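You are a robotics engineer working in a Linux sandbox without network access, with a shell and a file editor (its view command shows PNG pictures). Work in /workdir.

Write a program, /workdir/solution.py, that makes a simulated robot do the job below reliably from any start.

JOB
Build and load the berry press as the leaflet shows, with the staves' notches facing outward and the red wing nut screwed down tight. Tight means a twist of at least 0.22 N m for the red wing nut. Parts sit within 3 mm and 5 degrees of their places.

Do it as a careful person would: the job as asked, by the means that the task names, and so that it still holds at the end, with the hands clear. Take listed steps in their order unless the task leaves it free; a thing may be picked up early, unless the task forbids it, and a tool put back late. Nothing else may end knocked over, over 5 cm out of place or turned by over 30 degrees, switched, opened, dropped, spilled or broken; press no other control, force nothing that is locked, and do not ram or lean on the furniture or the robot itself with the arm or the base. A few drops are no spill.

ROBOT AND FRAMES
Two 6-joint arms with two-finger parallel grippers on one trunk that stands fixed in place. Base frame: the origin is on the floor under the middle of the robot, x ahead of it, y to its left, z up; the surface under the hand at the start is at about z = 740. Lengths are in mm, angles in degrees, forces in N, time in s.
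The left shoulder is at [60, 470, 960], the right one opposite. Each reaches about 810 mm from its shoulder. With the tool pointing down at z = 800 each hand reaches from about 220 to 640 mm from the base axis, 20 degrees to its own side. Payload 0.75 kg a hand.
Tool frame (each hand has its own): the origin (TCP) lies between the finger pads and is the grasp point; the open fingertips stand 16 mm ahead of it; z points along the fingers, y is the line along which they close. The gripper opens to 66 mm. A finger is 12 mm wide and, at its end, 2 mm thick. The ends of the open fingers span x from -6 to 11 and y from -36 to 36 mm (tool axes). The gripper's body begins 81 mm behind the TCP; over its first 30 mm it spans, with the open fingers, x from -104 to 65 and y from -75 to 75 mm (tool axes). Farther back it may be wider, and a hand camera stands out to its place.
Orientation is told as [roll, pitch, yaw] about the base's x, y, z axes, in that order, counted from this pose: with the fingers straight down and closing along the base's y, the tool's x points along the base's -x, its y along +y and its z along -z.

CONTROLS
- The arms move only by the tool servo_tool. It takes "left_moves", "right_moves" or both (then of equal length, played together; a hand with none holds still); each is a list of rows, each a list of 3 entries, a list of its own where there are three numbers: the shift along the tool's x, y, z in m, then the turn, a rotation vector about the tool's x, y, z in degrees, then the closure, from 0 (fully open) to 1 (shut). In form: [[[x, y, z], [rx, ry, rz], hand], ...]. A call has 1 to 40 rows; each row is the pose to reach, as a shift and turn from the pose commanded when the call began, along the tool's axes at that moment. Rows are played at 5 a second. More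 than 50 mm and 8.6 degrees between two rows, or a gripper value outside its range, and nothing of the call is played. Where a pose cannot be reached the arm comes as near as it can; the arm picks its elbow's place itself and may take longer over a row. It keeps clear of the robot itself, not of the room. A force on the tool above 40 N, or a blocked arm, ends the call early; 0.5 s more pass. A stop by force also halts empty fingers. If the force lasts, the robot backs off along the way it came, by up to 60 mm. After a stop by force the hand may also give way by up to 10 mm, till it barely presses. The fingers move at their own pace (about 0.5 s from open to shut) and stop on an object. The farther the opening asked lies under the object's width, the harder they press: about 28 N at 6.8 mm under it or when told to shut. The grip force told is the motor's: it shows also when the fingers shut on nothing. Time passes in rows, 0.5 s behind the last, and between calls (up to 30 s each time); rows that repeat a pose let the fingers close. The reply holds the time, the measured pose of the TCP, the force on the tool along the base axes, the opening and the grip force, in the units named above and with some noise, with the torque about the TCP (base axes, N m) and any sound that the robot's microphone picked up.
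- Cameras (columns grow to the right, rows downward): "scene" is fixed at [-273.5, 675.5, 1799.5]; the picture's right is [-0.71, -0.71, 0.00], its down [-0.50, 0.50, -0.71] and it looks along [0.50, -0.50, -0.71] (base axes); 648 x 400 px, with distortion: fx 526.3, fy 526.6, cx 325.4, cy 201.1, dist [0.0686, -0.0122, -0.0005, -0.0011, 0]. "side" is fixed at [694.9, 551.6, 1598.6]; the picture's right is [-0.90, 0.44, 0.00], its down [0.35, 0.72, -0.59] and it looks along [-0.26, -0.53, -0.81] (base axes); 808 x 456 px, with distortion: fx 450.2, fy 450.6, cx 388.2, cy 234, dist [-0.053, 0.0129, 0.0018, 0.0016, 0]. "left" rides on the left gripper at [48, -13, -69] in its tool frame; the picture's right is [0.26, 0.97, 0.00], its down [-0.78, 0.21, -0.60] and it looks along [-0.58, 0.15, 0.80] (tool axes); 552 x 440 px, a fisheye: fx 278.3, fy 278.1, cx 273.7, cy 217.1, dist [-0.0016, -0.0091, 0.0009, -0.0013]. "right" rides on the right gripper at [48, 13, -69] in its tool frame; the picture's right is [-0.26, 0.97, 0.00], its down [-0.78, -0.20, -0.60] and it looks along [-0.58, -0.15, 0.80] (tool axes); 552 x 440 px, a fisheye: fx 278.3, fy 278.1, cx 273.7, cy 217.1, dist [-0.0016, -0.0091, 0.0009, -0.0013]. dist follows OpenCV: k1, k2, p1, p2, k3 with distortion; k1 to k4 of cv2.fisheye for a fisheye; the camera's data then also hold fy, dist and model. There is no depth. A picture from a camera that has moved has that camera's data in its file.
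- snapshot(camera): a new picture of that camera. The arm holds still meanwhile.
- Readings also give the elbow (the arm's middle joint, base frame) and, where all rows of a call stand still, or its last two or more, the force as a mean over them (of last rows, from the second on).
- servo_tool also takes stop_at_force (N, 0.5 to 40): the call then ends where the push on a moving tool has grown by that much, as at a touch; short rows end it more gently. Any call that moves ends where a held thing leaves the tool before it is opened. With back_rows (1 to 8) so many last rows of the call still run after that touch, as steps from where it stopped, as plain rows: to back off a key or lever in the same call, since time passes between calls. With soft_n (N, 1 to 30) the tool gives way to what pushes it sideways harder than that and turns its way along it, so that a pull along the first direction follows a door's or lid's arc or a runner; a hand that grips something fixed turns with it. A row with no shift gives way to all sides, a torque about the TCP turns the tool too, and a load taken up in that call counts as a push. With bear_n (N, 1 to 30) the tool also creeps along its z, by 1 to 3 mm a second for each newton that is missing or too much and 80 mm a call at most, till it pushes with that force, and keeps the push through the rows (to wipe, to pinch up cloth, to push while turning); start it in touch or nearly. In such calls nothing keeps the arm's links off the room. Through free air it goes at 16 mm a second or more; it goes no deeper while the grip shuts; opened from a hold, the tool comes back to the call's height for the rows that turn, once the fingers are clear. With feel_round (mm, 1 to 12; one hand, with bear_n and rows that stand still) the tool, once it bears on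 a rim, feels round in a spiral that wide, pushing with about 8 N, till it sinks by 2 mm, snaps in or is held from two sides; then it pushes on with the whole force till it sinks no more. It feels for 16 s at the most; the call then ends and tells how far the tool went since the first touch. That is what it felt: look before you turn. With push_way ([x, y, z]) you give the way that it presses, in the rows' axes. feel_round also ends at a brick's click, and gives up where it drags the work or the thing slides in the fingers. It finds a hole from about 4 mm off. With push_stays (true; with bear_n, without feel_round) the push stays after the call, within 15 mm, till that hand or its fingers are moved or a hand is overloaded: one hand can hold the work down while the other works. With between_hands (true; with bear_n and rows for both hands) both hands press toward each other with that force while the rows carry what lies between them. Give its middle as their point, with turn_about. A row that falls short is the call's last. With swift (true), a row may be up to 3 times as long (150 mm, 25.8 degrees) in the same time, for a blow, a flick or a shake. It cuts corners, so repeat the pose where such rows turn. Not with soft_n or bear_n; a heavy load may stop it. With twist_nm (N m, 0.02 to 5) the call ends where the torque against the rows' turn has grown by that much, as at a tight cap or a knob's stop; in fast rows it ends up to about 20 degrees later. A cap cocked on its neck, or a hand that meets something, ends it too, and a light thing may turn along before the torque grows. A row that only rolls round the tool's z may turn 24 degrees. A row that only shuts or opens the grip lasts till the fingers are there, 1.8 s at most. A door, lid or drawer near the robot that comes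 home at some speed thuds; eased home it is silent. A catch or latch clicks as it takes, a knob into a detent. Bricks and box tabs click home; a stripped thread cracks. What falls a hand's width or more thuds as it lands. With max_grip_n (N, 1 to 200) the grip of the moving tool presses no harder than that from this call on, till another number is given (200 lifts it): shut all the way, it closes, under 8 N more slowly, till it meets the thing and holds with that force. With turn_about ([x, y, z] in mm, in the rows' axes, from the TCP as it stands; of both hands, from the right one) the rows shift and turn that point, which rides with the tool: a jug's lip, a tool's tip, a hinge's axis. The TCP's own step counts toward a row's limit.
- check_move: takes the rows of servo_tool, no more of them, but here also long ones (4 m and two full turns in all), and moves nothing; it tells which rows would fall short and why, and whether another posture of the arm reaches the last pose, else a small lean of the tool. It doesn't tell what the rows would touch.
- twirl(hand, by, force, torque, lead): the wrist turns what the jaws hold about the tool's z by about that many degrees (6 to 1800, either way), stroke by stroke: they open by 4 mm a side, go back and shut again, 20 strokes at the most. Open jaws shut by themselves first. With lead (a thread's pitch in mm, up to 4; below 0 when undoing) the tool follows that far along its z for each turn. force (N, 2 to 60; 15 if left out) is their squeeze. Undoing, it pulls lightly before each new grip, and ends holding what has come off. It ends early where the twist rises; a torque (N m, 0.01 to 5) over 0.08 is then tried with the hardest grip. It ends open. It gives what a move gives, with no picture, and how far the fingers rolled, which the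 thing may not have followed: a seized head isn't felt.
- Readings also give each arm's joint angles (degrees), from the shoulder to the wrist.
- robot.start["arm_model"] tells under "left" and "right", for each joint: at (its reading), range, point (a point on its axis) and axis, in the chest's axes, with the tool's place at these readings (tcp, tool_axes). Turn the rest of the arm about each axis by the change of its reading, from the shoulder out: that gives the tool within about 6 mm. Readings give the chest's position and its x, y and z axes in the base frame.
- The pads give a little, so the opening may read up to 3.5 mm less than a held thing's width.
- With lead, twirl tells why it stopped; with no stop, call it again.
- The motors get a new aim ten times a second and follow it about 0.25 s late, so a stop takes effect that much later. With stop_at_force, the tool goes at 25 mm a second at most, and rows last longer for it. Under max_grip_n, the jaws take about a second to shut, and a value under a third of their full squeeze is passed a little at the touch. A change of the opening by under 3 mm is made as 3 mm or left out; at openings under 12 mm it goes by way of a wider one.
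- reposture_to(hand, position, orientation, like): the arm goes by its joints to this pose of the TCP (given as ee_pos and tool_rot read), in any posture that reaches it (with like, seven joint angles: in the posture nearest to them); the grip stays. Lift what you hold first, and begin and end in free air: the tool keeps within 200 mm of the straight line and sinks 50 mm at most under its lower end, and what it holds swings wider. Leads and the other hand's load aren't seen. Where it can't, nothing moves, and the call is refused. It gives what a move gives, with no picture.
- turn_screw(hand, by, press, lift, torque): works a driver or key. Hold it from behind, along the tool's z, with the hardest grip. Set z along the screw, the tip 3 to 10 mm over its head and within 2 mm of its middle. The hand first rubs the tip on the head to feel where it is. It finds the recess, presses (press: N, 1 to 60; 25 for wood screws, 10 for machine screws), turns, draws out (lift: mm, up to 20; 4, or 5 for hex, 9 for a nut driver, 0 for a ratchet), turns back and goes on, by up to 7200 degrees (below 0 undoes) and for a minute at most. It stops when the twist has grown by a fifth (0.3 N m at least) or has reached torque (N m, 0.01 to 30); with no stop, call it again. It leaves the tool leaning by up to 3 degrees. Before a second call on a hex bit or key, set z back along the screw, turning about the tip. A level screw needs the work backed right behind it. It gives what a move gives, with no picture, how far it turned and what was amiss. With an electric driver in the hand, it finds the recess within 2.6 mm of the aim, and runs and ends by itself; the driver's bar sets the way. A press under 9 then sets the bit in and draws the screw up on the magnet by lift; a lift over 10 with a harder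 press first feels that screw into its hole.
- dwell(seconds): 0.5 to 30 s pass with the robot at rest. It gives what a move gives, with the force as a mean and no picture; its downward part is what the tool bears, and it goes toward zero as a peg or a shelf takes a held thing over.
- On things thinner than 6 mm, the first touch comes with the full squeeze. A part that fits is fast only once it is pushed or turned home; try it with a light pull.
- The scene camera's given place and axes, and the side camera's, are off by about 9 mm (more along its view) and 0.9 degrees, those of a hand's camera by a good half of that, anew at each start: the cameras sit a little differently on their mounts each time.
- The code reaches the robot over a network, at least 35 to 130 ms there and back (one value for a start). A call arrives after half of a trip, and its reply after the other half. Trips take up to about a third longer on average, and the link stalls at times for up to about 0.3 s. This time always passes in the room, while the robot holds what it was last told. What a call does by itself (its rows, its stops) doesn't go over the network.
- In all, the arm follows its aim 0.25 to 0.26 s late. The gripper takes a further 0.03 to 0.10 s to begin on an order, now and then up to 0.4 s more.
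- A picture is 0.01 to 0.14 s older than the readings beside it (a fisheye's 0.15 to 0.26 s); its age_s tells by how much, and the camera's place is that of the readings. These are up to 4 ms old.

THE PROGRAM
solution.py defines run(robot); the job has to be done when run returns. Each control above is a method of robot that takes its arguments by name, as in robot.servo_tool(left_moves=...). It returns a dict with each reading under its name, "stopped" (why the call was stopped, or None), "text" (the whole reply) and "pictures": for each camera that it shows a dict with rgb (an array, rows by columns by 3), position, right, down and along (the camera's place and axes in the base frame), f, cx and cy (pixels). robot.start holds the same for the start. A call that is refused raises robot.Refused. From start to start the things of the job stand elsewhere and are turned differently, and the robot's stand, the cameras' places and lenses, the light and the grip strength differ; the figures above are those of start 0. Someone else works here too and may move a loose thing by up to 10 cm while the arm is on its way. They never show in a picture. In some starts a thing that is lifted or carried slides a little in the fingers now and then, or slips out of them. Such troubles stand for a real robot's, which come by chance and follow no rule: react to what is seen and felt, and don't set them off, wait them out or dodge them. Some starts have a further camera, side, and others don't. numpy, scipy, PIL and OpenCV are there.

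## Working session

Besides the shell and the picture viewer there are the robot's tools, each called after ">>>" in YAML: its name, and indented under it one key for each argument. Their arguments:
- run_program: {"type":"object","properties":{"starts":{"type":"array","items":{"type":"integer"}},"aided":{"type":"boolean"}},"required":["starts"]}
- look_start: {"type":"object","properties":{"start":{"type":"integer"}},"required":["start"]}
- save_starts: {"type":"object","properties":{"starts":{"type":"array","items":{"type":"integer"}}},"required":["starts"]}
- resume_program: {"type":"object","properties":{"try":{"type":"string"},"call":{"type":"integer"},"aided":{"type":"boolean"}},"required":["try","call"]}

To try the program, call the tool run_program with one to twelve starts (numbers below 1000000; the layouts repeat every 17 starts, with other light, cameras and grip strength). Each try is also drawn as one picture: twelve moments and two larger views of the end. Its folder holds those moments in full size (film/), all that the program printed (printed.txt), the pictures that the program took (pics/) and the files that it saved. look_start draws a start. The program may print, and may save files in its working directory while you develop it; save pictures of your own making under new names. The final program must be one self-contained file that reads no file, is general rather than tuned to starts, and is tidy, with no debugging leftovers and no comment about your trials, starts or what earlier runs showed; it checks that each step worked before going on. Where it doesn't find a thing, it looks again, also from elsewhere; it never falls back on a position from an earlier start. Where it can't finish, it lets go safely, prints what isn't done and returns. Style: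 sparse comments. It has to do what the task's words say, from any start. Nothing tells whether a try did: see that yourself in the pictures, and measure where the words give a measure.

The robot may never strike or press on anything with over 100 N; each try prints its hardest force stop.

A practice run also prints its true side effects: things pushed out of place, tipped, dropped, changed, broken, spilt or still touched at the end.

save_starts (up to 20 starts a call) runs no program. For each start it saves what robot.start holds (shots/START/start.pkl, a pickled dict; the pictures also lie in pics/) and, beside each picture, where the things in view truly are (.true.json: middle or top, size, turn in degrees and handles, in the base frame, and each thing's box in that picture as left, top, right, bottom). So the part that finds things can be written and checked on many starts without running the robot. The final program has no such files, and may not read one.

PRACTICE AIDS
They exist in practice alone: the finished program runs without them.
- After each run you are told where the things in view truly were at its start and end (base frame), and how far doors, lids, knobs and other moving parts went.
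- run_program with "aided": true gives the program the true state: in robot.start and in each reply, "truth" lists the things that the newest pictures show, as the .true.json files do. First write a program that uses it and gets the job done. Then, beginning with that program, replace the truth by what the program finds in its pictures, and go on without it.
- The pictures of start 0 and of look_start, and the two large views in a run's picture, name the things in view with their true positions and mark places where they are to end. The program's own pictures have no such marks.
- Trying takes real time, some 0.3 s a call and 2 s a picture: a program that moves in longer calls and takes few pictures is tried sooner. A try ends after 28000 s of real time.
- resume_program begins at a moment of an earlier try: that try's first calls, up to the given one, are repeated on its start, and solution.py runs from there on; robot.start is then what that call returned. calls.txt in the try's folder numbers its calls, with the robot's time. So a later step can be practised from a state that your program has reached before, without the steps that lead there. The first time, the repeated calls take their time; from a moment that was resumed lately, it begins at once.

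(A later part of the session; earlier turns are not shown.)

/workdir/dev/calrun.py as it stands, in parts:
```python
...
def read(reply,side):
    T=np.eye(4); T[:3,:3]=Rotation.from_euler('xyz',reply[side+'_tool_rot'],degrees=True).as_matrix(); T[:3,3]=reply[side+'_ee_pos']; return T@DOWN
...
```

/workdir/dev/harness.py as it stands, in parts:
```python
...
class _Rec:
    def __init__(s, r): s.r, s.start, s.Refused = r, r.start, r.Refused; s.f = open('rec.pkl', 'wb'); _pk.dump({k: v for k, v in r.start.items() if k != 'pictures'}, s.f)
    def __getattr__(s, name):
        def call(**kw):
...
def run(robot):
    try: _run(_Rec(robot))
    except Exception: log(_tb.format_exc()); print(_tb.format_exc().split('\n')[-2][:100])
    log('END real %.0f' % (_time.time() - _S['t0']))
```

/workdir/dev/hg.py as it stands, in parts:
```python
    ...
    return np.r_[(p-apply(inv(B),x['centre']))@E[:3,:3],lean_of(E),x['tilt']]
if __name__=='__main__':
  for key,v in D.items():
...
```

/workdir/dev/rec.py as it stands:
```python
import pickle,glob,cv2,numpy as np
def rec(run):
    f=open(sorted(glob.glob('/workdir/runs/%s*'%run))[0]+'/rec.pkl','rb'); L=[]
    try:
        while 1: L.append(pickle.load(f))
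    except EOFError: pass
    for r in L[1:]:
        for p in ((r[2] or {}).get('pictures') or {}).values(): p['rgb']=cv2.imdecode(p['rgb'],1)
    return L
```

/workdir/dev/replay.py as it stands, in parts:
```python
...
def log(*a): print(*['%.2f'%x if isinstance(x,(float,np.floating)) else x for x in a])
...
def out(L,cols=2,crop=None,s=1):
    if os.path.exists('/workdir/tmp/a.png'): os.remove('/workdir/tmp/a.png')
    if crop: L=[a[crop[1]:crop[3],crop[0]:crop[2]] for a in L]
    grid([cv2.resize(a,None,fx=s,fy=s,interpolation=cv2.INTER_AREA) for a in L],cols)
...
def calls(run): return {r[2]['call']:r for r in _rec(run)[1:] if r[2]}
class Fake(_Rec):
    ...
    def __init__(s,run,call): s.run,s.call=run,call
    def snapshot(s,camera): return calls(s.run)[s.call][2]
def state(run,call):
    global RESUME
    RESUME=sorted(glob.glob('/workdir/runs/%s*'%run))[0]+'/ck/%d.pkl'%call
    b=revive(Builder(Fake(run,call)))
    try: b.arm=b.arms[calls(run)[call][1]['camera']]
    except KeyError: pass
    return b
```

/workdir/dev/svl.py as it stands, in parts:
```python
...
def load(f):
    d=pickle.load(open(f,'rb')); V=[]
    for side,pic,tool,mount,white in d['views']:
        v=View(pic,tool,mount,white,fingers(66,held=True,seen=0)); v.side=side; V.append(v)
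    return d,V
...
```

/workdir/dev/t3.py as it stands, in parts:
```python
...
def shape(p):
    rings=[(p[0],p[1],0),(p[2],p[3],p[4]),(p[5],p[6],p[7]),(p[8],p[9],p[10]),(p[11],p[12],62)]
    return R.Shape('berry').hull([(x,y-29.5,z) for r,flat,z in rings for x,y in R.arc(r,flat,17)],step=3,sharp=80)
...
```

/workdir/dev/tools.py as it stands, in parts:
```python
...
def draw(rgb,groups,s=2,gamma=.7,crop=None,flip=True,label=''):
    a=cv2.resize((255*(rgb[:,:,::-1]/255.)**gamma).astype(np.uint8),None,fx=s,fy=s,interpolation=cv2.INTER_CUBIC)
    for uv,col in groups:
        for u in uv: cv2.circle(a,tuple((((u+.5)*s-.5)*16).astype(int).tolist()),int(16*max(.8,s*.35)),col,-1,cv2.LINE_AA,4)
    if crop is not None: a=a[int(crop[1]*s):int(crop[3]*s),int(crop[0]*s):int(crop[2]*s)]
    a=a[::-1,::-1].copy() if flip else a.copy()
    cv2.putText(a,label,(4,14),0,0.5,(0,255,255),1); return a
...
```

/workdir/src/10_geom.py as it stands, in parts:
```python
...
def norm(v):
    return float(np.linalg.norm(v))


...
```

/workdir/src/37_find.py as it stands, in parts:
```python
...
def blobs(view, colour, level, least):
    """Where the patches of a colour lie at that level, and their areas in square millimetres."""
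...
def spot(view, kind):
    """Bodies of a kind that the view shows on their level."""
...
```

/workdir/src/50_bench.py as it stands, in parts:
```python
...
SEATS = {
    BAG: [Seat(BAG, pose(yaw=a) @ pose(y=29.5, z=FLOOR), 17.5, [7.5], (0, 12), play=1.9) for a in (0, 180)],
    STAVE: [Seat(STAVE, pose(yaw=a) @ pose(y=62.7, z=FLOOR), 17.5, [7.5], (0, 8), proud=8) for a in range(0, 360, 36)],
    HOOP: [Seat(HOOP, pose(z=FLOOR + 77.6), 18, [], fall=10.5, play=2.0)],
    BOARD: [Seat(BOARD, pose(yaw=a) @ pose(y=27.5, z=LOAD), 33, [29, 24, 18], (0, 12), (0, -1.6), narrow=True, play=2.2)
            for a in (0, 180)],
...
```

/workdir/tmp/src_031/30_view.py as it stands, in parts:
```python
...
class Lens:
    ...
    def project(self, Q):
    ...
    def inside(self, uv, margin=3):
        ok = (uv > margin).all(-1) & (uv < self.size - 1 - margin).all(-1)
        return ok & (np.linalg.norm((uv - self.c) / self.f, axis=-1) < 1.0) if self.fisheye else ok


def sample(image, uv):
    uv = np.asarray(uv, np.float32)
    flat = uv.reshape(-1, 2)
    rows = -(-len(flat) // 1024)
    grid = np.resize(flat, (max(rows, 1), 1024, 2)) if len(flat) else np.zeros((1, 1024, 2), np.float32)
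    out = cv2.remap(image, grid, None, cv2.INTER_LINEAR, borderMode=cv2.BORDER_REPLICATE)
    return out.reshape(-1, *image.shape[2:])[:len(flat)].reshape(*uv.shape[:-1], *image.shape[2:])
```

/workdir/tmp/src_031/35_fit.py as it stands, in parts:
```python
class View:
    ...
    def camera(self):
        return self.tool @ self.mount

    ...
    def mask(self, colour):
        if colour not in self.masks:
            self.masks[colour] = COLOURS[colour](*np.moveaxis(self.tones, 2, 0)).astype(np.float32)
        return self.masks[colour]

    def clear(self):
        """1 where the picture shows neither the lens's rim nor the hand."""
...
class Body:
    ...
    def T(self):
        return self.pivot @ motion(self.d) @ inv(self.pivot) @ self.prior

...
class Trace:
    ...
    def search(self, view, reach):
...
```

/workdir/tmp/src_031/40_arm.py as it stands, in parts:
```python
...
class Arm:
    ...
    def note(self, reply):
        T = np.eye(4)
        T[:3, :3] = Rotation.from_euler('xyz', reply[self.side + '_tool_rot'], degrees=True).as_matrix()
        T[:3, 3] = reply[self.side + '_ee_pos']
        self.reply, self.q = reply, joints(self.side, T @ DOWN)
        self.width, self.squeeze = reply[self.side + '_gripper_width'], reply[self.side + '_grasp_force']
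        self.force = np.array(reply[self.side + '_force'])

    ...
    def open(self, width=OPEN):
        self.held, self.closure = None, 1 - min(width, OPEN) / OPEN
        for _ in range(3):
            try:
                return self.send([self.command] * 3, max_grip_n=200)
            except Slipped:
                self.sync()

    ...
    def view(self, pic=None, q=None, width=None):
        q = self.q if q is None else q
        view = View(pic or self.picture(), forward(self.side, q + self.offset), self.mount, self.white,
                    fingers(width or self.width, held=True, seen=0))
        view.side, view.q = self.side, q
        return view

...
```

```bash
cd /workdir; for s in 100 101 103 105 106 108; do echo == $s; grep -E "study|RIGHT|RESULT|sight.*score 0.[0-3]|SHORT|STOPPED" runs/032_start$s/log.txt | sed '/RESULT staves/q' | sed 's/  */ /g' | cut -c1-135 ; done
```

```text
== 100
[145 264] sight stave score 0.37 merit 0.00 [ 0.6 -2.4 0. 1. 0.1 0.6] [-1.1 -0.5 -0. 0.3 -0.6 -0. ]
[225 382] sight stave score 0.36 merit 0.10 [-0.3 -1. -0. 1.2 -0.1 0.6] [-5.2 1.7 1.4 -0. -0.2 -0.1]
[249 420] sight stave score 0.26 merit -0.02 [ 0.2 -3.5 -0. 1.1 0.2 -0.9] [ 0.4 0.8 -0.1 0.1 -0.1 0.3]
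[252 426] sight stave score 0.32 merit 0.12 [ 0.8 -0.7 -0. 0.8 1.2 -0.1] [-5.7 -5.2 0.1 0.2 -0.1 0. ]
[371 605] sight stave score 0.20 merit 0.10 [-0.5 0.4 0. -0.2 0.1 0.9] [-4.8 -0.3 -0.2 -0.1 0.2 -0.1]
[379 616] sight stave score 0.21 merit 0.04 [ 0.1 1.2 0. -0.3 0.2 -1.3] [-8.3 -0.7 -1. -0.1 0.2 0.1]
[396 643] study stave [338. -38.9 746. ] 5 0.76 0.39 1088.22 [336. -24.7 752.8] lean 82 TRUE [ 5. 4.3 -3.2] tilt 82
[396 643] RIGHT stave cost inf 0 False
[396 643] RESULT staves FAIL Unfinished('no way was found to move the stave')
== 101
[109 208] study stave [427.8 71.5 748. ] 5 0.78 0.55 1073.10 [468.5 58.4 741.8] lean 90 TRUE [ 4.5 -5.6 -5.2] tilt 90
[109 208] RIGHT stave cost 13.7 1171 90.00
[122 242] RIGHT stave cost 6.2 3920 0.00
[236 429] study stave [387.2 189.4 764.8] 5 0.72 0.20 1167.34 [393.9 200.5 765.8] lean 89 TRUE [ 3.9 -5.5 -3.2] tilt 90
[236 429] RIGHT stave cost 13.3 2598 90.00
[250 467] RIGHT stave cost 6.2 3519 0.00
[410 727] study stave [439.8 329.9 746. ] 5 0.57 0.09 1176.43 [458. 355.9 745.1] lean 90 TRUE [ 4. -4.1 -5.9] tilt 90
[420 746] study stave [469.8 383.9 746. ] 5 0.56 0.08 1058.04 [457. 354.6 751.7] lean 90 TRUE [ 3. -5.4 0.7] tilt 90
[431 767] study stave [541.8 41.9 746. ] 5 0.46 -0.08 733.42 [588.2 18.3 753.6] lean 105 TRUE [226.2 -22.7 -84.4] tilt 0
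[443 789] study stave [257.8 21.9 796.8] 5 0.54 0.00 511.70 [301.2 -25.2 842.4] lean 30 TRUE [-17.8 -5.2 4.4] tilt 0
[453 809] study stave [323.8 105.9 814. ] 5 0.53 0.00 483.61 [337.9 59.8 855.7] lean 66 TRUE [-11.1 -18.2 17.7] tilt 0
[476 845] study stave [ 423.8 -394.1 746. ] 5 0.41 -0.12 899.81 [ 452.9 -427.6 759. ] lean 102 TRUE [ 133.9 -407.6 -79. ] tilt 0
[486 864] study stave [ 399.8 -334.1 746. ] 5 0.06 -0.30 554.19 [ 506.2 -276.8 787. ] lean 41 TRUE [ 187.2 -256.8 -51. ] tilt 0
[497 886] study stave [249.8 67.9 891.8] 5 0.56 0.01 396.72 [266.2 -3.6 844.3] lean 166 TRUE [18.2 -5.6 6.3] tilt 0
[515 919] study stave [ 225.8 -466.1 760.5] 2 0.45 0.01 235.95 [ 222.8 -486.6 753.7] lean 100 TRUE [ -57.2 -466.6 -84.3] tilt 0
[560 984] study stave [411.8 283.9 746. ] 5 0.69 0.15 977.82 [459.9 357. 745.5] lean 89 TRUE [ 5.9 -3. -5.5] tilt 90
[560 984] RIGHT stave cost inf 0 False
[560 984] RESULT staves FAIL Unfinished('no way was found to move the stave')
== 103
[156 282] study stave [280.9 -33.8 748. ] 5 0.40 -0.13 825.79 [326.6 -30.8 744. ] lean 122 TRUE [-123.4 -118.8 -94. ] tilt 0
[167 305] study stave [544.8 170.5 746. ] 5 0.77 0.40 1115.57 [554.2 154. 744.3] lean 89 TRUE [ 9.2 -5. -2.7] tilt 90
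[167 305] RIGHT stave cost 18.5 293 90.00
[181 340] RIGHT stave cost 6.2 3766 0.00
[339 602] sight stave score 0.34 merit 0.07 [-1.7 1.6 -0. -0.3 -0.4 -0.1] [-0.1 0.3 3.4 -0.2 -0.1 0.1]
[385 672] study stave [513.3 268.6 746. ] 5 0.74 0.33 1089.02 [513.1 279.7 749.1] lean 90 TRUE [12.1 -4.3 -4.9] tilt 90
[385 672] RIGHT stave cost 6.6 3844 0.00
[454 792] study stave [603.2 304.9 754.8] 5 0.46 0.16 1152.14 [597.2 287.3 768.9] lean 89 TRUE [ 4.2 -2.7 6.9] tilt 90
[454 792] RIGHT stave cost 6.6 3882 0.00
[472 828] study stave [604.3 309.8 754.8] 5 0.49 0.17 1126.60 [598. 286.8 766.9] lean 108 TRUE [ 5. -3.2 4.9] tilt 90
[472 828] RIGHT stave cost inf 0 False
[472 828] RESULT staves FAIL Unfinished('no way was found to move the stave')
== 105
[300 531] study stave [458.2 131.5 746. ] 5 0.31 0.26 1089.72 [466.8 109.3 754.6] lean 94 TRUE [-3.2 14.3 7.6] tilt 90
[311 552] study stave [488.2 77.5 746. ] 5 0.73 0.32 1115.93 [476.2 95.2 744.6] lean 90 TRUE [ 6.2 0.2 -2.4] tilt 90
[311 552] RIGHT stave cost 13.9 2734 90.00
[324 589] RIGHT stave cost 6.2 4364 0.00
[395 707] study stave [467.6 163.7 746. ] 5 0.80 0.50 1117.16 [469.9 160. 741.1] lean 89 TRUE [ 6.9 -1. -5.9] tilt 90
[395 707] RIGHT stave cost 7.5 3628 0.00
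[408 744] SHORT ['left hand out of reach, approached as far as the arm can: row 4 (row 4: joint 5 at its end (1 is at the shoulder); sh
[411 748] SHORT ['left hand out of reach, approached as far as the arm can: row 1 (row 1: joint 5 at its end (1 is at the shoulder); sh
[415 752] SHORT ['left hand out of reach, approached as far as the arm can: row 4 (row 4: joint 5 at its end (1 is at the shoulder); sh
[419 756] SHORT ['left hand out of reach, approached as far as the arm can: row 4 (row 4: joint 5 at its end (1 is at the shoulder); sh
[423 760] SHORT ['left hand out of reach, approached as far as the arm can: row 3 (row 3: joint 5 at its end (1 is at the shoulder); sh
[427 764] SHORT ['left hand out of reach, approached as far as the arm can: row 4 (row 4: joint 5 at its end (1 is at the shoulder); sh
[428 765] RESULT staves FAIL Unfinished('the arm was stopped: out of reach')
== 106
[108 202] study stave [615.6 177.5 746. ] 5 0.80 0.64 1070.94 [612.4 181. 750.1] lean 90 TRUE [ 0.4 3. -3.9] tilt 90
[108 202] RIGHT stave cost 16.7 202 90.00
[125 237] RIGHT stave cost 6.1 2955 0.00
[297 534] sight stave score 0.32 merit 0.06 [-0.2 -1.1 -0. 0.9 -0.3 -0.6] [-7.2 1.1 5.6 -0.5 -0.7 0. ]
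[328 580] sight stave score 0.37 merit 0.05 [ 1.2 -1.2 3.3 -2.9 -1.9 -0.3] [-0.3 -0.7 -0.8 -0.1 0.1 0. ]
[425 725] sight stave score 0.28 merit 0.01 [-0.1 0.3 -0. -1.2 0.3 -0.9] [-1.6 -0.8 2. 0. -0.4 0.1]
[441 748] study stave [519.7 409. 748. ] 5 0.71 0.28 1214.76 [524.4 412.9 792. ] lean 14 TRUE [-1.6 2.9 -4. ] tilt 12
[480 809] study stave [412.1 272.7 748. ] 5 0.79 0.43 956.09 [442.7 276.3 745.2] lean 89 TRUE [-1.3 0.3 -1.8] tilt 90
[480 809] RIGHT stave cost inf 0 False
[480 809] RESULT staves FAIL Unfinished('no way was found to move the stave')
== 108
[259 465] study stave [507.2 288. 748. ] 5 0.77 0.49 1059.08 [538.6 296.8 767.4] lean 90 TRUE [ 9.6 -2.2 -1.6] tilt 90
[259 465] RIGHT stave cost 13.2 2530 90.00
[273 499] RIGHT stave cost 6.1 3273 0.00
[288 530] RIGHT stave cost 12.9 1041 90.00
[301 554] RIGHT stave cost 6.4 3280 0.00
[316 584] RIGHT stave cost 8.1 1957 0.00
[324 602] STOPPED stopped in row 8 (left hand): the force on the tool passed its limit at 49 N (the readings are from after the stop); 
[327 606] RIGHT stave cost 12.9 692 90.00
[343 634] RIGHT stave cost 8.4 3280 0.00
[352 655] STOPPED stopped in row 5 (left hand): the force on the tool passed its limit at 42 N (the readings are from after the stop); 
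[355 659] RIGHT stave cost 9.1 1957 0.00
[362 677] STOPPED stopped in row 5 (left hand): the force on the tool passed its limit at 40 N (the readings are from after the stop); 
[365 682] RIGHT stave cost 12.9 347 90.00
[384 714] RIGHT stave cost 8.5 3280 0.00
[402 755] sight stave score 0.22 merit 0.05 [-0.2 -1.4 0. -0.3 -0. 0.2] [ -1.2 -10.3 -1. -0.5 0. -0. ]
[418 776] study stave [595.8 468. 746. ] 5 0.78 0.44 1048.16 [603.4 463.7 743.1] lean 90 TRUE [10.4 0.7 -3.9] tilt 90
[418 776] RIGHT stave cost 12.9 1365 90.00
[437 813] RIGHT stave cost 8.5 3280 0.00
[490 909] study stave [536.8 565.1 746. ] 5 0.73 0.27 1129.46 [540. 558. 741.3] lean 89 TRUE [10. 1. -5.7] tilt 90
[490 909] RIGHT stave cost 5.9 4225 0.00
[539 1006] study stave [510.4 169.9 746. ] 5 0.75 0.46 1055.91 [510.7 158.1 742.6] lean 88 TRUE [ 9.7 -1.9 -4.4] tilt 90
[539 1006] RIGHT stave cost 14.3 1406 90.00
[554 1041] RIGHT stave cost 6.2 3681 0.00
[590 1113] RESULT staves None
```

```bash
cd /workdir/dev && cat > pm.py <<'EOF'
"""pm.py cols scale RUN:call[:back] ... : the snapshot at or before a call (back = earlier ones), with what is known drawn in"""
from replay import *
L=[]
for a in sys.argv[3:]:
    run,c,*k=a.split(':'); C=calls(run); S=[n for n in sorted(C) if n<=int(c) and C[n][0]=='snapshot']; n=S[-1-int(k[0] if k else 0)]
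    p=list(C[n][2]['pictures'].values())[0]; im=draw(p['rgb'],[],s=1)[100:,40:-40].copy(); cv2.putText(im,'%s:%d'%(run[-3:],n),(4,20),0,.7,(0,0,255),2); L.append(im)
out(L,int(sys.argv[1]),s=float(sys.argv[2]))
EOF
python3 pm.py 4 .7 032_start100:396:0 032_start100:396:2 032_start101:560:1 032_start101:560:2 032_start103:472:1 032_start103:472:2 032_start106:480:0 032_start106:480:2
```

```text
(no output)
```

View /workdir/tmp/a.png

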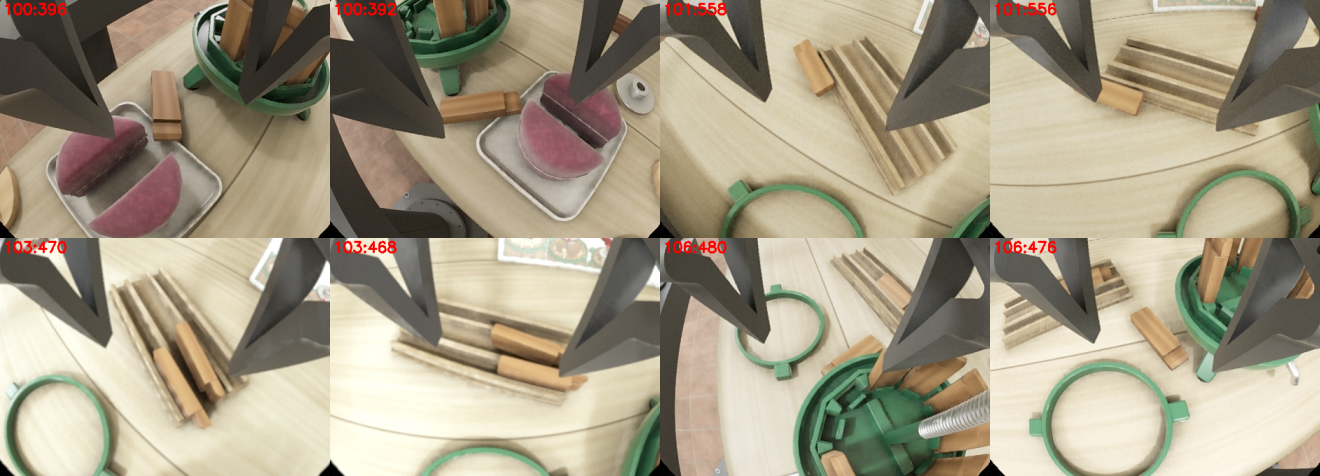

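```bash
cd /workdir && f() { awk -v a=$2 -v b=$3 '{n=substr($1,2)+0; if(n>=a&&n<=b) print}' runs/032_start$1/log.txt | grep -vE "  fit|settled|search" | sed 's/  */ /g' | cut -c1-${4:-120}; }; f 103 454 461; echo; f 105 395 411 220; echo; f 108 273 327
```

```text
[454 792] study stave [603.2 304.9 754.8] 5 0.46 0.16 1152.14 [597.2 287.3 768.9] lean 89 TRUE [ 4.2 -2.7 6.9] tilt 90
[454 792] RIGHT stave cost 6.6 3882 0.00
[454 792] move left 138 lean 34 [618.3 329.8 767.7] [427.8 360. 740. ] False
[455 807] arrived [-0.2 -2.7 -0.8 -0.4 0. -0.2]
[456 807] sight stave score 0.47 merit 0.08 [ 0.8 0.9 0.2 -0.9 0.2 4.9] [ 0.5 0.2 -0. -0. 0. -0. ]
[456 807] LOST stave [618.3 329.8 767.7]
[457 811] arrived [-2.2 0.6 1. 0.1 -0.4 0.1]
[459 813] arrived [-3.2 -0.9 0.7 -0.1 -0.2 -0.2]
[461 815] arrived [-2.1 3.3 -0.4 0. 0.1 0.4]

[395 707] study stave [467.6 163.7 746. ] 5 0.80 0.50 1117.16 [469.9 160. 741.1] lean 89 TRUE [ 6.9 -1. -5.9] tilt 90
[395 707] RIGHT stave cost 7.5 3628 0.00
[395 707] move left 68 lean 34 [436.7 126. 747. ] [353.3 240. 740. ] False
[397 726] arrived [ 1.4 1.5 -0.9 0.1 -0.3 0. ]
[398 726] sight stave score 0.86 merit 0.79 [ 0.3 -0. -2.5 0.8 0.6 0.2] [ 0.1 -0.1 0.6 0. 0. 0. ]
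[401 731] gripped 28.00 29 21.20 [-1.6 0.9 -0.9 0.2 -0. -0.1]
[403 737] arrived [-0.2 -1.6 -0.5 -0.4 -0.2 0.1]
[405 740] sunk to -2 [-0.9 0.2 2. -0. 0. -0. ] [-11.2 8.3 4.1]
[408 744] SHORT ['left hand out of reach, approached as far as the arm can: row 4 (row 4: joint 5 at its end (1 is at the shoulder); short by 5.0 mm and 0.0 degrees)']
[410 746] plan stave 2 cost 2.0 18 [39]
[410 746] move left 0 lean 0 [353.3 240. 740. ] [332.4 102.2 790. ] True
[411 748] SHORT ['left hand out of reach, approached as far as the arm can: row 1 (row 1: joint 5 at its end (1 is at the shoulder); short by 20.0 mm and 1.0 degrees)']

[273 499] RIGHT stave cost 6.1 3273 0.00
[273 499] move left 89 lean 35 [370.3 460. 747. ] [537.8 500. 740. ] False
[274 510] arrived [-0.7 -0.7 -0.9 -0.1 0.2 -0.2]
[275 510] sight stave score 0.76 merit 0.64 [ 0.7 -0.3 -2.2 -1. 0.7 -0.8] [-0.1 -0.3 0.5 0. 0.1 0. ]
[284 523] gripped 0.00 29 25.80 [-0.5 0. 22.3 -0.1 1.5 -0.2]
[288 530] RIGHT stave cost 12.9 1041 90.00
[288 530] move left 92 lean 1 [370.6 461.4 744. ] [370.3 460. 747. ] False
[289 537] arrived [ 2.6 0.2 1.2 -0.1 -0.3 0.2]
[290 537] sight stave score 0.90 merit 0.78 [ 0. -0.4 0.2 0.3 0.2 -0.2] [-0.2 -0. -0. 0. -0. 0. ]
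[293 542] gripped 27.80 29 32.80 [-1. 0.6 1. -0. -0.1 0.2]
[295 545] arrived [ 0.2 0.2 0.8 0.1 -0.2 -0.2]
[297 548] sunk to -2 [ 0.6 2. 1.8 0.1 0.1 -0.1] [-5.7 0.7 8.9]
[301 554] RIGHT stave cost 6.4 3280 0.00
[301 554] move left 90 lean 30 [370.3 460. 747. ] [537.8 500. 740. ] False
[302 565] arrived [-1.7 -1.9 -1. -0. 0.1 0. ]
[303 565] sight stave score 0.85 merit 0.73 [-1.1 0.6 -2. -1.1 0.4 0.5] [ 0.3 0.5 0.5 0. 0.1 -0. ]
[312 578] gripped 0.00 29 25.60 [-1. -0.9 11.1 -0.3 1.2 0.3]
[316 584] RIGHT stave cost 8.1 1957 0.00
[316 584] move left 89 lean 34 [369.7 458.4 744.1] [537.8 500. 740. ] False
[317 593] arrived [-1.3 -0.1 -2.1 -0. 0.1 0.1]
[318 593] sight stave score 0.78 merit 0.65 [-6.3 0.4 -0.4 -0. 0.2 -6.5] [ 0.2 2.8 0.1 0.1 0. -0. ]
[324 602] STOPPED stopped in row 8 (left hand): the force on the tool passed its limit at 49 N (the readings are from af
[324 602] RECOVER None [464.3 448. 785.4] 38.10
[327 606] RIGHT stave cost 12.9 692 90.00
[327 606] move left 92 lean 1 [369.6 457.5 743.7] [370.3 460. 747. ] False
```

```bash
cd /workdir && for s in 100 101 103 105 106 108; do echo == $s; grep -E "study|RIGHT|RESULT|SHORT|STOPPED|TESTDROP" runs/032_start$s/log.txt | sed '1,/RESULT staves/d' | sed 's/  */ /g; s/Unfinished.*//' | awk '/RESULT/{ if(/FAIL/||bad) printf "%s%s\n",buf,substr($0,1,60); buf=""; bad=0; n=0; next} /study/{n++; if(n>1) bad=1} /STOPPED|SHORT/{bad=1} /TESTDROP/{next} {buf=buf substr($0,1,120) "\n"}' | grep -v "pulp" | cut -c1-125; done | head -90
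```

```text
== 100
[656 1087] study hoop [512.4 255.6 746. ] 5 0.10 -0.29 1803.16 [569.4 244.7 756.4] lean 8 TRUE [115.4 22.7 -30.6] tilt 2
[667 1107] study hoop [524.4 195.6 746. ] 5 0.65 0.24 1668.73 [456.8 226.3 785.4] lean 26 TRUE [ 2.8 4.3 -1.6] tilt 26
[667 1107] RIGHT hoop cost 3.6 2710 0.00
[682 1140] RESULT hoop lean 26 -> 0 moves 1
== 101
[706 1260] study block [528.9 367.6 740. ] 5 0.82 0.45 636.20 [532.3 369.7 757.6] lean 107 TRUE [ 60.3 742.7 -0.4] tilt 
[706 1260] RIGHT block cost inf 0 False
[706 1260] RESULT block FAIL 
== 103
[593 1054] study block [414.9 102.6 804.2] 5 0.65 0.28 373.99 [420.5 99.3 815.3] lean 97 TRUE [-182.5 425.3 57.3] tilt 0
[593 1054] RESULT block FAIL ValueError('min() iterable argu
[668 1184] study wing nut [625.4 -88.7 740. ] 5 0.69 0.45 974.76 [626.3 -88.3 752.8] lean 91 
[668 1184] RIGHT wing nut cost inf 0 False
[668 1184] RESULT wing nut FAIL 
== 105
[490 872] study half board [615.1 226.9 746. ] 5 0.39 0.06 997.71 [603.4 192.1 757.9] lean 120 TRUE [339.4 730.1 -2.1] t
[500 891] study half board [609.1 286.9 764.8] 5 0.40 0.10 961.32 [604.5 235.9 754.2] lean 122 TRUE [340.5 773.9 -5.8] t
[500 891] RESULT half board FAIL ValueError('min() iterable 
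[665 1178] study plate [ 609.2 -222.4 740. ] 5 0.50 0.03 1196.09 [ 611.6 -223.6 750.2] lean 1 
[675 1200] study plate [664.3 -91.3 746. ] 5 0.29 0.23 516.58 [665.7 -79.9 755. ] lean 146 
[684 1221] study plate [670.3 -13.3 746. ] 4 0.37 0.14 451.01 [657. -27.6 774.9] lean 69 
[697 1245] study plate [720. 80.7 746. ] 5 0.19 0.16 772.68 [686.3 52. 779.5] lean 128 
[708 1266] study plate [668.3 44.7 746. ] 5 0.22 0.19 511.78 [685.2 49.4 779.4] lean 150 
[719 1288] study plate [ 554.3 -219.3 746. ] 5 0.54 0.12 1155.41 [ 609.9 -223.8 750.3] lean 1 
[719 1288] RESULT plate lean 0 -> 0 moves 0
== 106
[684 1178] RESULT wing nut FAIL ValueError('min() iterable a
[715 1231] study plate [541.2 -92.7 740. ] 5 0.53 0.06 1201.40 [545.6 -95.6 751.5] lean 0 
[726 1252] study plate [699.5 -88.1 746. ] 5 0.23 0.12 356.45 [721.8 -60.7 829.2] lean 90 
[737 1277] study plate [699.5 49.9 746. ] 5 0.37 0.10 445.77 [745.7 4.4 788.1] lean 164 
[750 1303] study plate [720. -0.1 746. ] 5 0.27 0.13 731.02 [736.3 -56.2 794. ] lean 128 
[761 1326] study plate [720. 173.9 746. ] 5 0.40 0.10 556.11 [749.2 181.3 785.9] lean 97 
[761 1326] RIGHT plate cost inf 0 False
[761 1326] RESULT plate FAIL 
[789 1371] study hoop [474.8 332. 746. ] 5 0.20 -0.19 1373.68 [469.3 278.7 762.8] lean 14 TRUE [ 52.3 -24.3 -19.2] tilt 
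[800 1391] study hoop [426.8 368. 746. ] 5 0.07 -0.13 1739.30 [495.1 360.8 742.4] lean 2 TRUE [ 78.1 57.8 -39.6] tilt 28
[811 1412] study hoop [504.8 278. 746. ] 5 0.49 0.00 476.01 [434.7 171.8 793.4] lean 172 TRUE [ 17.7 -131.2 11.4] tilt 2
[823 1434] study hoop [358.8 318. 746. ] 5 0.70 0.25 1694.86 [416.7 304. 776.7] lean 27 TRUE [-0.3 1. -5.3] tilt 28
[823 1434] RIGHT hoop cost 2.4 1583 0.00
[839 1466] RESULT hoop lean 27 -> 0 moves 1
== 108
[621 1162] study half board [ 570.7 -160.3 740. ] 5 0.76 0.46 997.30 [ 572.8 -173.7 756.9] lean 125 TRUE [ 8.8 -2.7 -1.1
[621 1162] RIGHT half board cost inf 0 False
[621 1162] RESULT half board FAIL 
[693 1307] study block [ 605.9 -162.8 740. ] 4 0.74 0.22 297.41 [ 606.3 -163.6 756.6] lean 7 TRUE [114.3 -39.6 -1.4] til
[693 1307] RIGHT block cost inf 0 False
[693 1307] RESULT block FAIL 
[853 1607] study hoop [471.4 137.5 746. ] 5 0.41 0.07 851.58 [382.3 146.6 796.6] lean 44 
[864 1629] study hoop [423.4 173.5 808.8] 5 0.43 0.04 923.62 [401.9 138.8 800. ] lean 132 
[875 1652] study hoop [363.4 179.5 796.8] 5 0.65 0.18 1547.20 [396. 164.6 823.6] lean 67 
[875 1652] RIGHT hoop cost 6.8 1725 0.00
[889 1688] RESULT hoop lean 67 -> 0 moves 1
```

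```bash
cd /workdir/dev && python3 -c "
import pickle
s=pickle.load(open('../shots/0/start.pkl','rb')); m=s['arm_model']['left']; print([ (j['range']) for j in (m['joints'] if 'joints' in m else m) if isinstance(j,dict)] or m)"; cd ..; grep -E "study pulp|sight half" runs/032_start10[0-8]/log.txt | grep -E "pulp|105" | sed 's/  */ /g; s/runs.032_start//; s/.log.txt//' | cut -c1-130; cd dev; python3 pm.py 4 .7 032_start105:490:2 032_start108:621:2 032_start101:706:2 032_start108:693:2 032_start103:668:2 032_start103:593:2 032_start108:317 032_start106:900:2
```

```text
{'at': [51.78, 15.47, 0.0, 74.51, -0.02, 91.01, 51.55], 'range': [[-175.0, 175.0], [-104.0, 70.0], [0.0, 0.0], [2.0, 178.0], [-175.0, 175.0], [-105.0, 126.0], [-175.0, 175.0]], 'point': [[60.0, 470.0, -48.0], [60.0, 470.0, 0.0], [60.0, 470.0, 0.0], [145.0, 362.0, 273.2], [268.8, 204.9, 273.3], [330.6, 126.4, 273.3], [329.5, 127.8, 168.6]], 'axis': [[0.0, 0.0, -1.0], [0.7856, 0.6187, 0.0], [0.0, 0.0, 0.0], [0.7856, 0.6187, 0.0], [-0.6187, 0.7856, -0.0003], [0.7856, 0.6187, 0.0004], [0.0105, -0.0139, 0.9998]], 'slides': [False, False, False, False, False, False, False], 'tcp': [328.6, 129.1, 73.6], 'tool_axes': [[-0.9999, 0.003, 0.0097], [0.0032, 0.9999, 0.0139], [-0.0097, 0.0139, -0.9999]]}
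100:[714 1194] study pulp bag [383. -29.1 746. ] 5 0.73 0.12 488.75 [348.3 -17.6 768.5] lean 58 TRUE [ 4.3 3.4 -2.5] tilt 124
101:[889 1567] study pulp bag [ 381.5 -212.8 744. ] 5 0.71 0.48 638.17 [ 374.6 -228.1 757.3] lean 93 TRUE [-0.4 -5.1 -2.7] tilt 90
103:[780 1378] study pulp bag [484.5 -20. 744. ] 5 0.80 0.24 503.24 [496.1 -14.6 755.7] lean 89 TRUE [ 6.1 -2.6 -3.3] tilt 90
105:[431 770] sight half board score 0.45 merit 0.17 [ 1.6 0.1 0. -0. -0. 0.3] [-0.1 0.7 -0.8 0.4 -0. -0. ]
105:[460 827] sight half board score 0.69 merit 0.51 [-0. -0.7 -1. -0.6 -0.1 0.1] [ 0.3 0. 0.3 0. -0. -0. ]
105:[474 852] sight half board score 0.28 merit 0.06 [ 4.3 1.6 -0. 0. -0. -2.6] [ 1.9 0.8 0.1 0. -0.1 0. ]
105:[793 1424] study pulp bag [451.7 -66.3 744. ] 5 0.82 0.36 503.74 [441.7 -79.8 754.7] lean 95 TRUE [ 4.7 0.2 -4.3] tilt 90
106:[871 1520] study pulp bag [348.8 -78.7 744. ] 5 0.69 0.23 478.30 [351.7 -82.1 772.1] lean 156 TRUE [-2.3 -0.1 -5.9] tilt 24
108:[919 1735] study pulp bag [333.5 -55.5 744. ] 5 0.79 0.13 550.74 [335.6 -54.7 767.2] lean 1 
```

View /workdir/tmp/a.png

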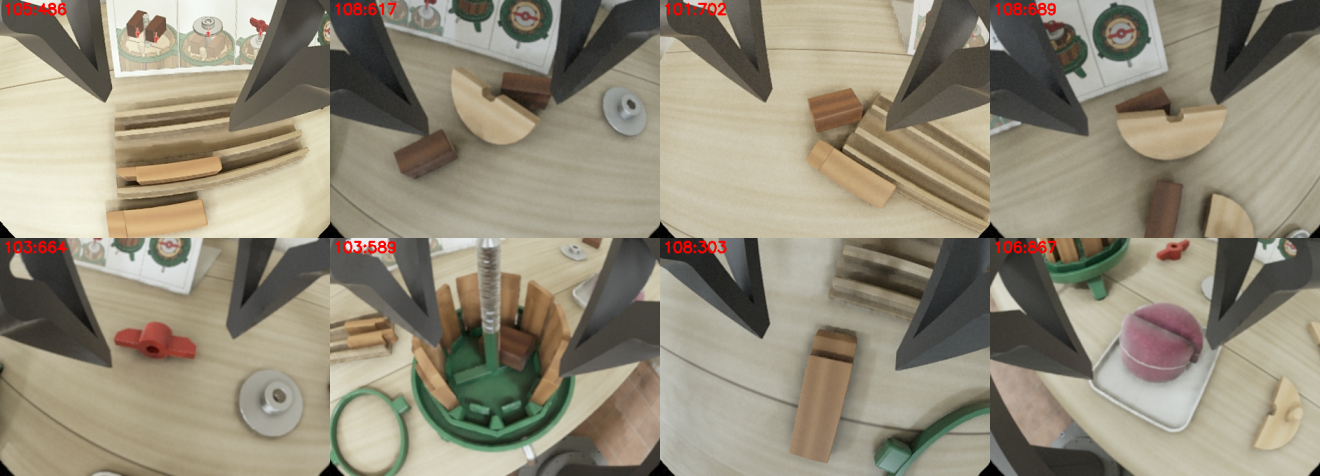

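```bash
cd /workdir && f() { awk -v a=$2 -v b=$3 '{n=substr($1,2)+0; if(n>=a&&n<=b) print}' runs/032_start$1/log.txt | grep -vE "  fit|settled|arrived" | sed 's/  */ /g' | cut -c1-${4:-120}; }; grep "found half" runs/032_start105/log.txt; f 105 428 480; cd dev; ls ../runs/032_start105/ov | grep -E "^(431|474)_"; python3 - <<'EOF'
import cv2,glob,numpy as np
L=[cv2.resize(cv2.imread(sorted(glob.glob('/workdir/runs/032_start105/ov/%d_*'%n))[0]),None,fx=.5,fy=.5) for n in (431,474)]
cv2.imwrite('/workdir/tmp/a.png',np.hstack(L))
EOF
```

```text
[40 56] found half board [ 378.2 -429.8  740.     0.    -0.   -83.3] 0.62
[84 158] found half board [ 376.1 -431.1  740.     0.    -0.   -83.6] 0.63
[84 158] found half board [ 569.1  282.9  740.    -0.     0.  -178.8] 0.20
[428 765] RESULT staves FAIL Unfinished('the arm was stopped: out of reach')
[431 770] sight half board score 0.45 merit 0.17 [ 1.6 0.1 0. -0. -0. 0.3] [-0.1 0.7 -0.8 0.4 -0. -0. ]
[435 776] gripped 14.50 15 20.40 [-0.4 -0.5 -0.6 -0.1 -0.1 0.2]
[438 783] TESTDROP 11
[438 783] RECOVER half board held dropped [ 462.7 -169.8 900.3] 0.00
[442 789] LOST half board [ 461.9 -170.5 740. ]
[444 791] search (0.28, array([ 483.2, -252.1, 740. , -78.4]))
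[448 795] search
[458 810] study half board [ 465.9 -244.5 762.8] 5 0.67 0.41 1109.67 [ 482.3 -253.1 767.8] lean 24 TRUE [218.3 284.9 7.8
[458 810] RIGHT half board cost 1.7 5923 0.00
[458 810] move right 46 lean 15 [ 474.1 -253.7 750.7] [ 525.8 -300. 740. ] False
[460 827] sight half board score 0.69 merit 0.51 [-0. -0.7 -1. -0.6 -0.1 0.1] [ 0.3 0. 0.3 0. -0. -0. ]
[463 832] gripped 14.80 15 21.20 [ 1.4 0.8 -0.3 0.2 -0.3 -0.2]
[467 839] sunk to -2 [ 0.2 0.1 0.9 -0. -0.1 0.1] [ 0.5 -1. 5.8]
[471 846] RESULT half board lean 24 -> 0 moves 1
[474 852] sight half board score 0.28 merit 0.06 [ 4.3 1.6 -0. 0. -0. -2.6] [ 1.9 0.8 0.1 0. -0.1 0. ]
[474 852] LOST half board [569.1 282.9 740. ]
[476 854] search
[480 859] search
431_174.jpg
474_221.jpg
```

View /workdir/tmp/a.png

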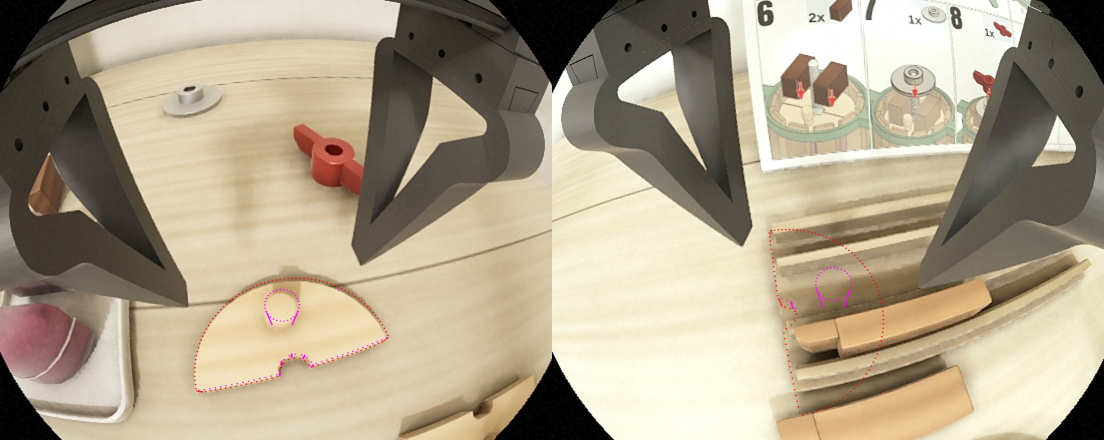

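```bash
cd /workdir/dev && cat > sv.py <<'EOF'
"""sv.py RUN colour x y z last : survey views that see a point, with masks"""
from replay import *
run,col=sys.argv[1:3]; p=np.array(list(map(float,sys.argv[3:6]))); last=int(sys.argv[6]); C=calls(run)
cks=sorted(int(f[:-4]) for f in os.listdir(glob.glob('/workdir/runs/%s*'%run)[0]+'/ck')); b=state(run,min(c for c in cks if c>=last)); L=[]
for n in sorted(C):
    if n>last or C[n][0]!='snapshot': continue
    arm=b.arms[C[n][1]['camera']]; arm.note(C[n][2]); arm.offset=arm.bias; v=arm.view(C[n][2]['pictures'][arm.side]); u=v.project(p)
    if not v.lens.inside(u,10) or sample(v.clear(),u[None])[0]<.5 or norm(p-v.camera[:3,3])>560: continue
    cc=(v.lens.size-u).astype(int); r=100; f=lambda a: np.pad(a,((300,300),(300,300),(0,0)))[cc[1]+300-r:cc[1]+300+r,cc[0]+300-r:cc[0]+300+r].copy()
    a=f(draw(v.pic['rgb'],[],s=1)); cv2.putText(a,str(n),(4,16),0,.6,(0,0,255),2)
    L.append(np.vstack([a,f(np.dstack([(255*v.mask(col)).astype(np.uint8)[::-1,::-1]]*3))]))
    K=[k for k in SEATS if k.shape.colour==col][0]; print(n,[(round(x.merit,2),x.T[:2,3].round()) for x in spot(v,K) if norm(x.T[:2,3]-p[:2])<60],[(q[:2].round(),int(ar)) for q,ar,_ in blobs(v,col,p[2],1000) if norm(q-p)<150])
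out(L,7)
EOF
python3 sv.py 032_start105 beech 264 -538 755 84; grep front ../runs/032_start105/log.txt
```

```text
[40 56] front 215.00
[84 158] front 213.50Traceback (most recent call last):
  File "/workdir/dev/sv.py", line 7, in <module>
    arm=b.arms[C[n][1]['camera']]; arm.note(C[n][2]); arm.offset=arm.bias; v=arm.view(C[n][2]['pictures'][arm.side]); u=v.project(p)
                                   ~~~~~~~~^^^^^^^^^
  File "/workdir/src/40_arm.py", line 31, in note
    T[:3, :3] = Rotation.from_euler('xyz', reply[self.side + '_tool_rot'], degrees=True).as_matrix()
                                           ~~~~~^^^^^^^^^^^^^^^^^^^^^^^^^
KeyError: 'left_tool_rot'
```

View /workdir/tmp/a.png

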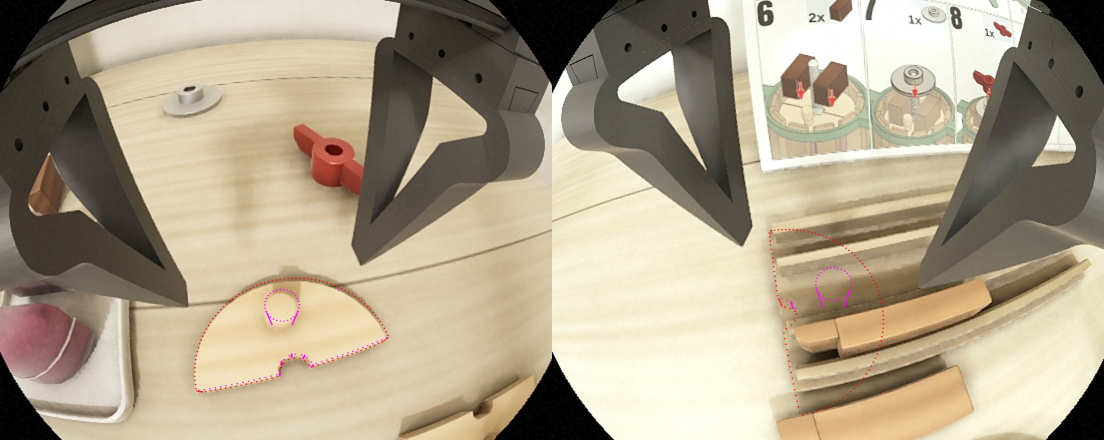

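```bash
cd /workdir/dev && sed -i 's/arm.note(C\[n\]\[2\]);/arm.note(C[max(k for k in C if k<n and C[k][0]!="snapshot")][2]);/' sv.py && python3 sv.py 032_start105 beech 264 -538 755 84
```

```text
19 [(np.float64(0.13), array([ 270., -534.])), (np.float64(0.04), array([ 286., -549.])), (np.float64(0.05), array([ 272., -551.]))] [(array([ 235., -531.]), 19515), (array([ 378., -443.]), 3106)]
21 [] []
71 [] [(array([ 237., -402.]), 31524), (array([ 371., -436.]), 4605)]
73 [] [(array([ 231., -411.]), 21666)]
```

View /workdir/tmp/a.png

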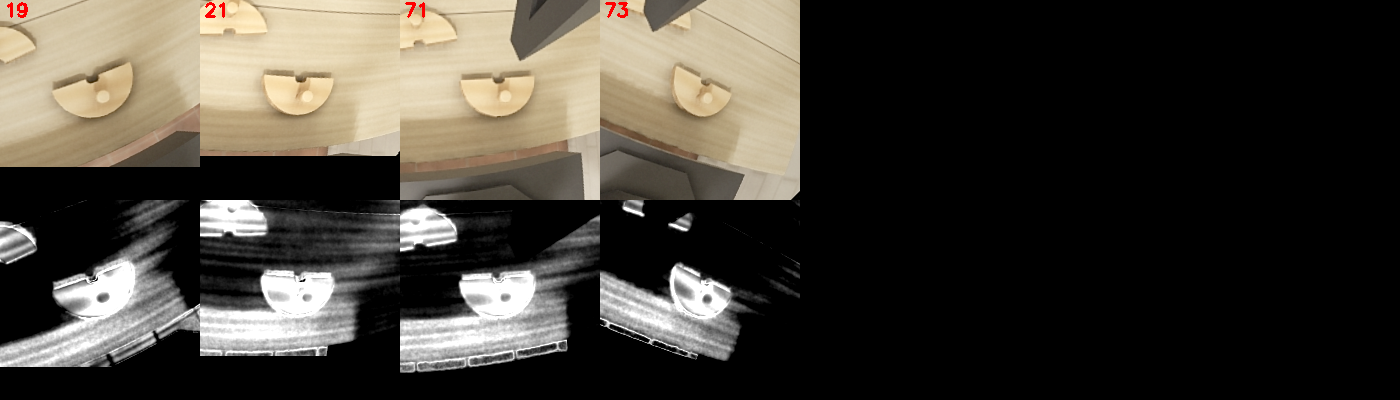

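```bash
cd /workdir && for d in runs/02[5-9]_* runs/03*; do [ -f $d/log.txt ] && awk -v d=$(basename $d) '/MARK survey/{exit} /front/{n++} /found/{ if($NF<0.36) printf "%s s%d %s %s\n",d,n,$4,$NF}' $d/log.txt; done | awk '{printf "%s | ",$0} END{print ""}' | sed 's/_start/:/g'; cd dev; cat > sv2.py <<'EOF'
from replay import *
def survey_views(run,last=40):
    C=calls(run); d=glob.glob('/workdir/runs/%s*'%run)[0]
    cks=sorted(int(f[:-4]) for f in os.listdir(d+'/ck')); import re
    last=int(re.search(r'\[(\d+) \d+\] front',open(d+'/log.txt').read()).group(1)); m=int(re.search(r'\[(\d+) \d+\] MARK survey',open(d+'/log.txt').read()).group(1)); b=state(run,m); V=[]
    for n in sorted(C):
        if n>last or C[n][0]!='snapshot': continue
        arm=b.arms[C[n][1]['camera']]; arm.note(C[max(k for k in C if k<n and C[k][0]!="snapshot")][2]); arm.offset=arm.bias; V.append(arm.view(C[n][2]['pictures'][arm.side])); V[-1].n=n
    return b,V
if __name__=='__main__':
    b,V=survey_views('032_start105')
    for v in V:
        if v.n in (19,21):
            for name,P in (('board',[(250,-538,754),(275,-560,754),(275,-510,754),(240,-545,754)]),('shadow',[(205,-538,740),(215,-470,740),(230,-440,740),(240,-610,740)]),('lit',[(330,-538,740)])):
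                print(v.n,name,*[cv2.blur(v.tones,(5,5))[tuple(v.project(np.array(p,float)).astype(int)[::-1].clip(0,439))].round(2).tolist().__repr__().replace('00000','')[:0]+str(np.round(cv2.blur(v.tones,(5,5))[tuple(v.project(np.array(p,float)).astype(int)[::-1].clip(0,439))]*100).astype(int)) for p in P])
EOF
python3 sv2.py
```

```text
027:58 s1 half 0.30 | 028:65 s2 half 0.21 | 032:105 s2 half 0.20 | Traceback (most recent call last):
  File "/workdir/dev/sv2.py", line 11, in <module>
    b,V=survey_views('032_start105')
        ~~~~~~~~~~~~^^^^^^^^^^^^^^^^
  File "/workdir/dev/sv2.py", line 5, in survey_views
    last=int(re.search(r'\[(\d+) \d+\] front',open(d+'/log.txt').read()).group(1)); m=int(re.search(r'\[(\d+) \d+\] MARK survey',open(d+'/log.txt').read()).group(1)); b=state(run,m); V=[]
                                                                                          ^^^^^^^^^^^^^^^^^^^^^^^^^^^^^^^^^^^^^^^^^^^^^^^^^^^^^^^^^^^^^^^^^^^^^^^
AttributeError: 'NoneType' object has no attribute 'group'
```

```bash
cd /workdir/dev && python3 - <<'EOF'
s=open('sv2.py').read()
s=s.replace("m=int(re.search(r'\\[(\\d+) \\d+\\] MARK survey',open(d+'/log.txt').read()).group(1)); b=state(run,m)","m=int(re.findall(r'\\[(\\d+) \\d+\\] front',open(d+'/log.txt').read())[-1]); b=state(run,min(c for c in cks if c>=m))")
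open('sv2.py','w').write(s)
EOF
python3 sv2.py; grep "found half" ../runs/028_start65/log.txt ../runs/027_start58/log.txt | sed 's/  */ /g'
```

```text
19 board [-10   9 -15] [-14  10 -18] [11  2 -4] [-69  10 -18]
19 shadow [-45   7 -11] [-43   8 -14] [-33   5 -12] [-23   3 -10]
19 lit [ 8 -2  2]
21 board [ 11   6 -11] [  8   7 -14] [25  1 -4] [-54  10 -16]
21 shadow [-31   6 -11] [-31   8 -14] [-20   6 -11] [-8  2 -9]
21 lit [21 -2  2]
../runs/028_start65/log.txt:[40 57] found half board [ 398.9 -288.8 740. 0. 0. -159.9] 0.63
../runs/028_start65/log.txt:[84 160] found half board [ 396.6 -286.5 740. 0. -0. -160.5] 0.78
../runs/028_start65/log.txt:[84 160] found half board [ 278.3 -349.6 740. 0. 0. 80.1] 0.21
../runs/027_start58/log.txt:[40 59] found half board [ 421.4 -511.5 740. -0. -0. -7.2] 0.84
../runs/027_start58/log.txt:[40 59] found half board [ 270.7 -501.8 740. -0. -0. 36.9] 0.30
../runs/027_start58/log.txt:[84 164] found half board [ 420.8 -511.7 740. -0. -0. -7.2] 0.82
../runs/027_start58/log.txt:[84 164] found half board [ 269.7 -502.2 740. -0. -0. 36.6] 0.39
```

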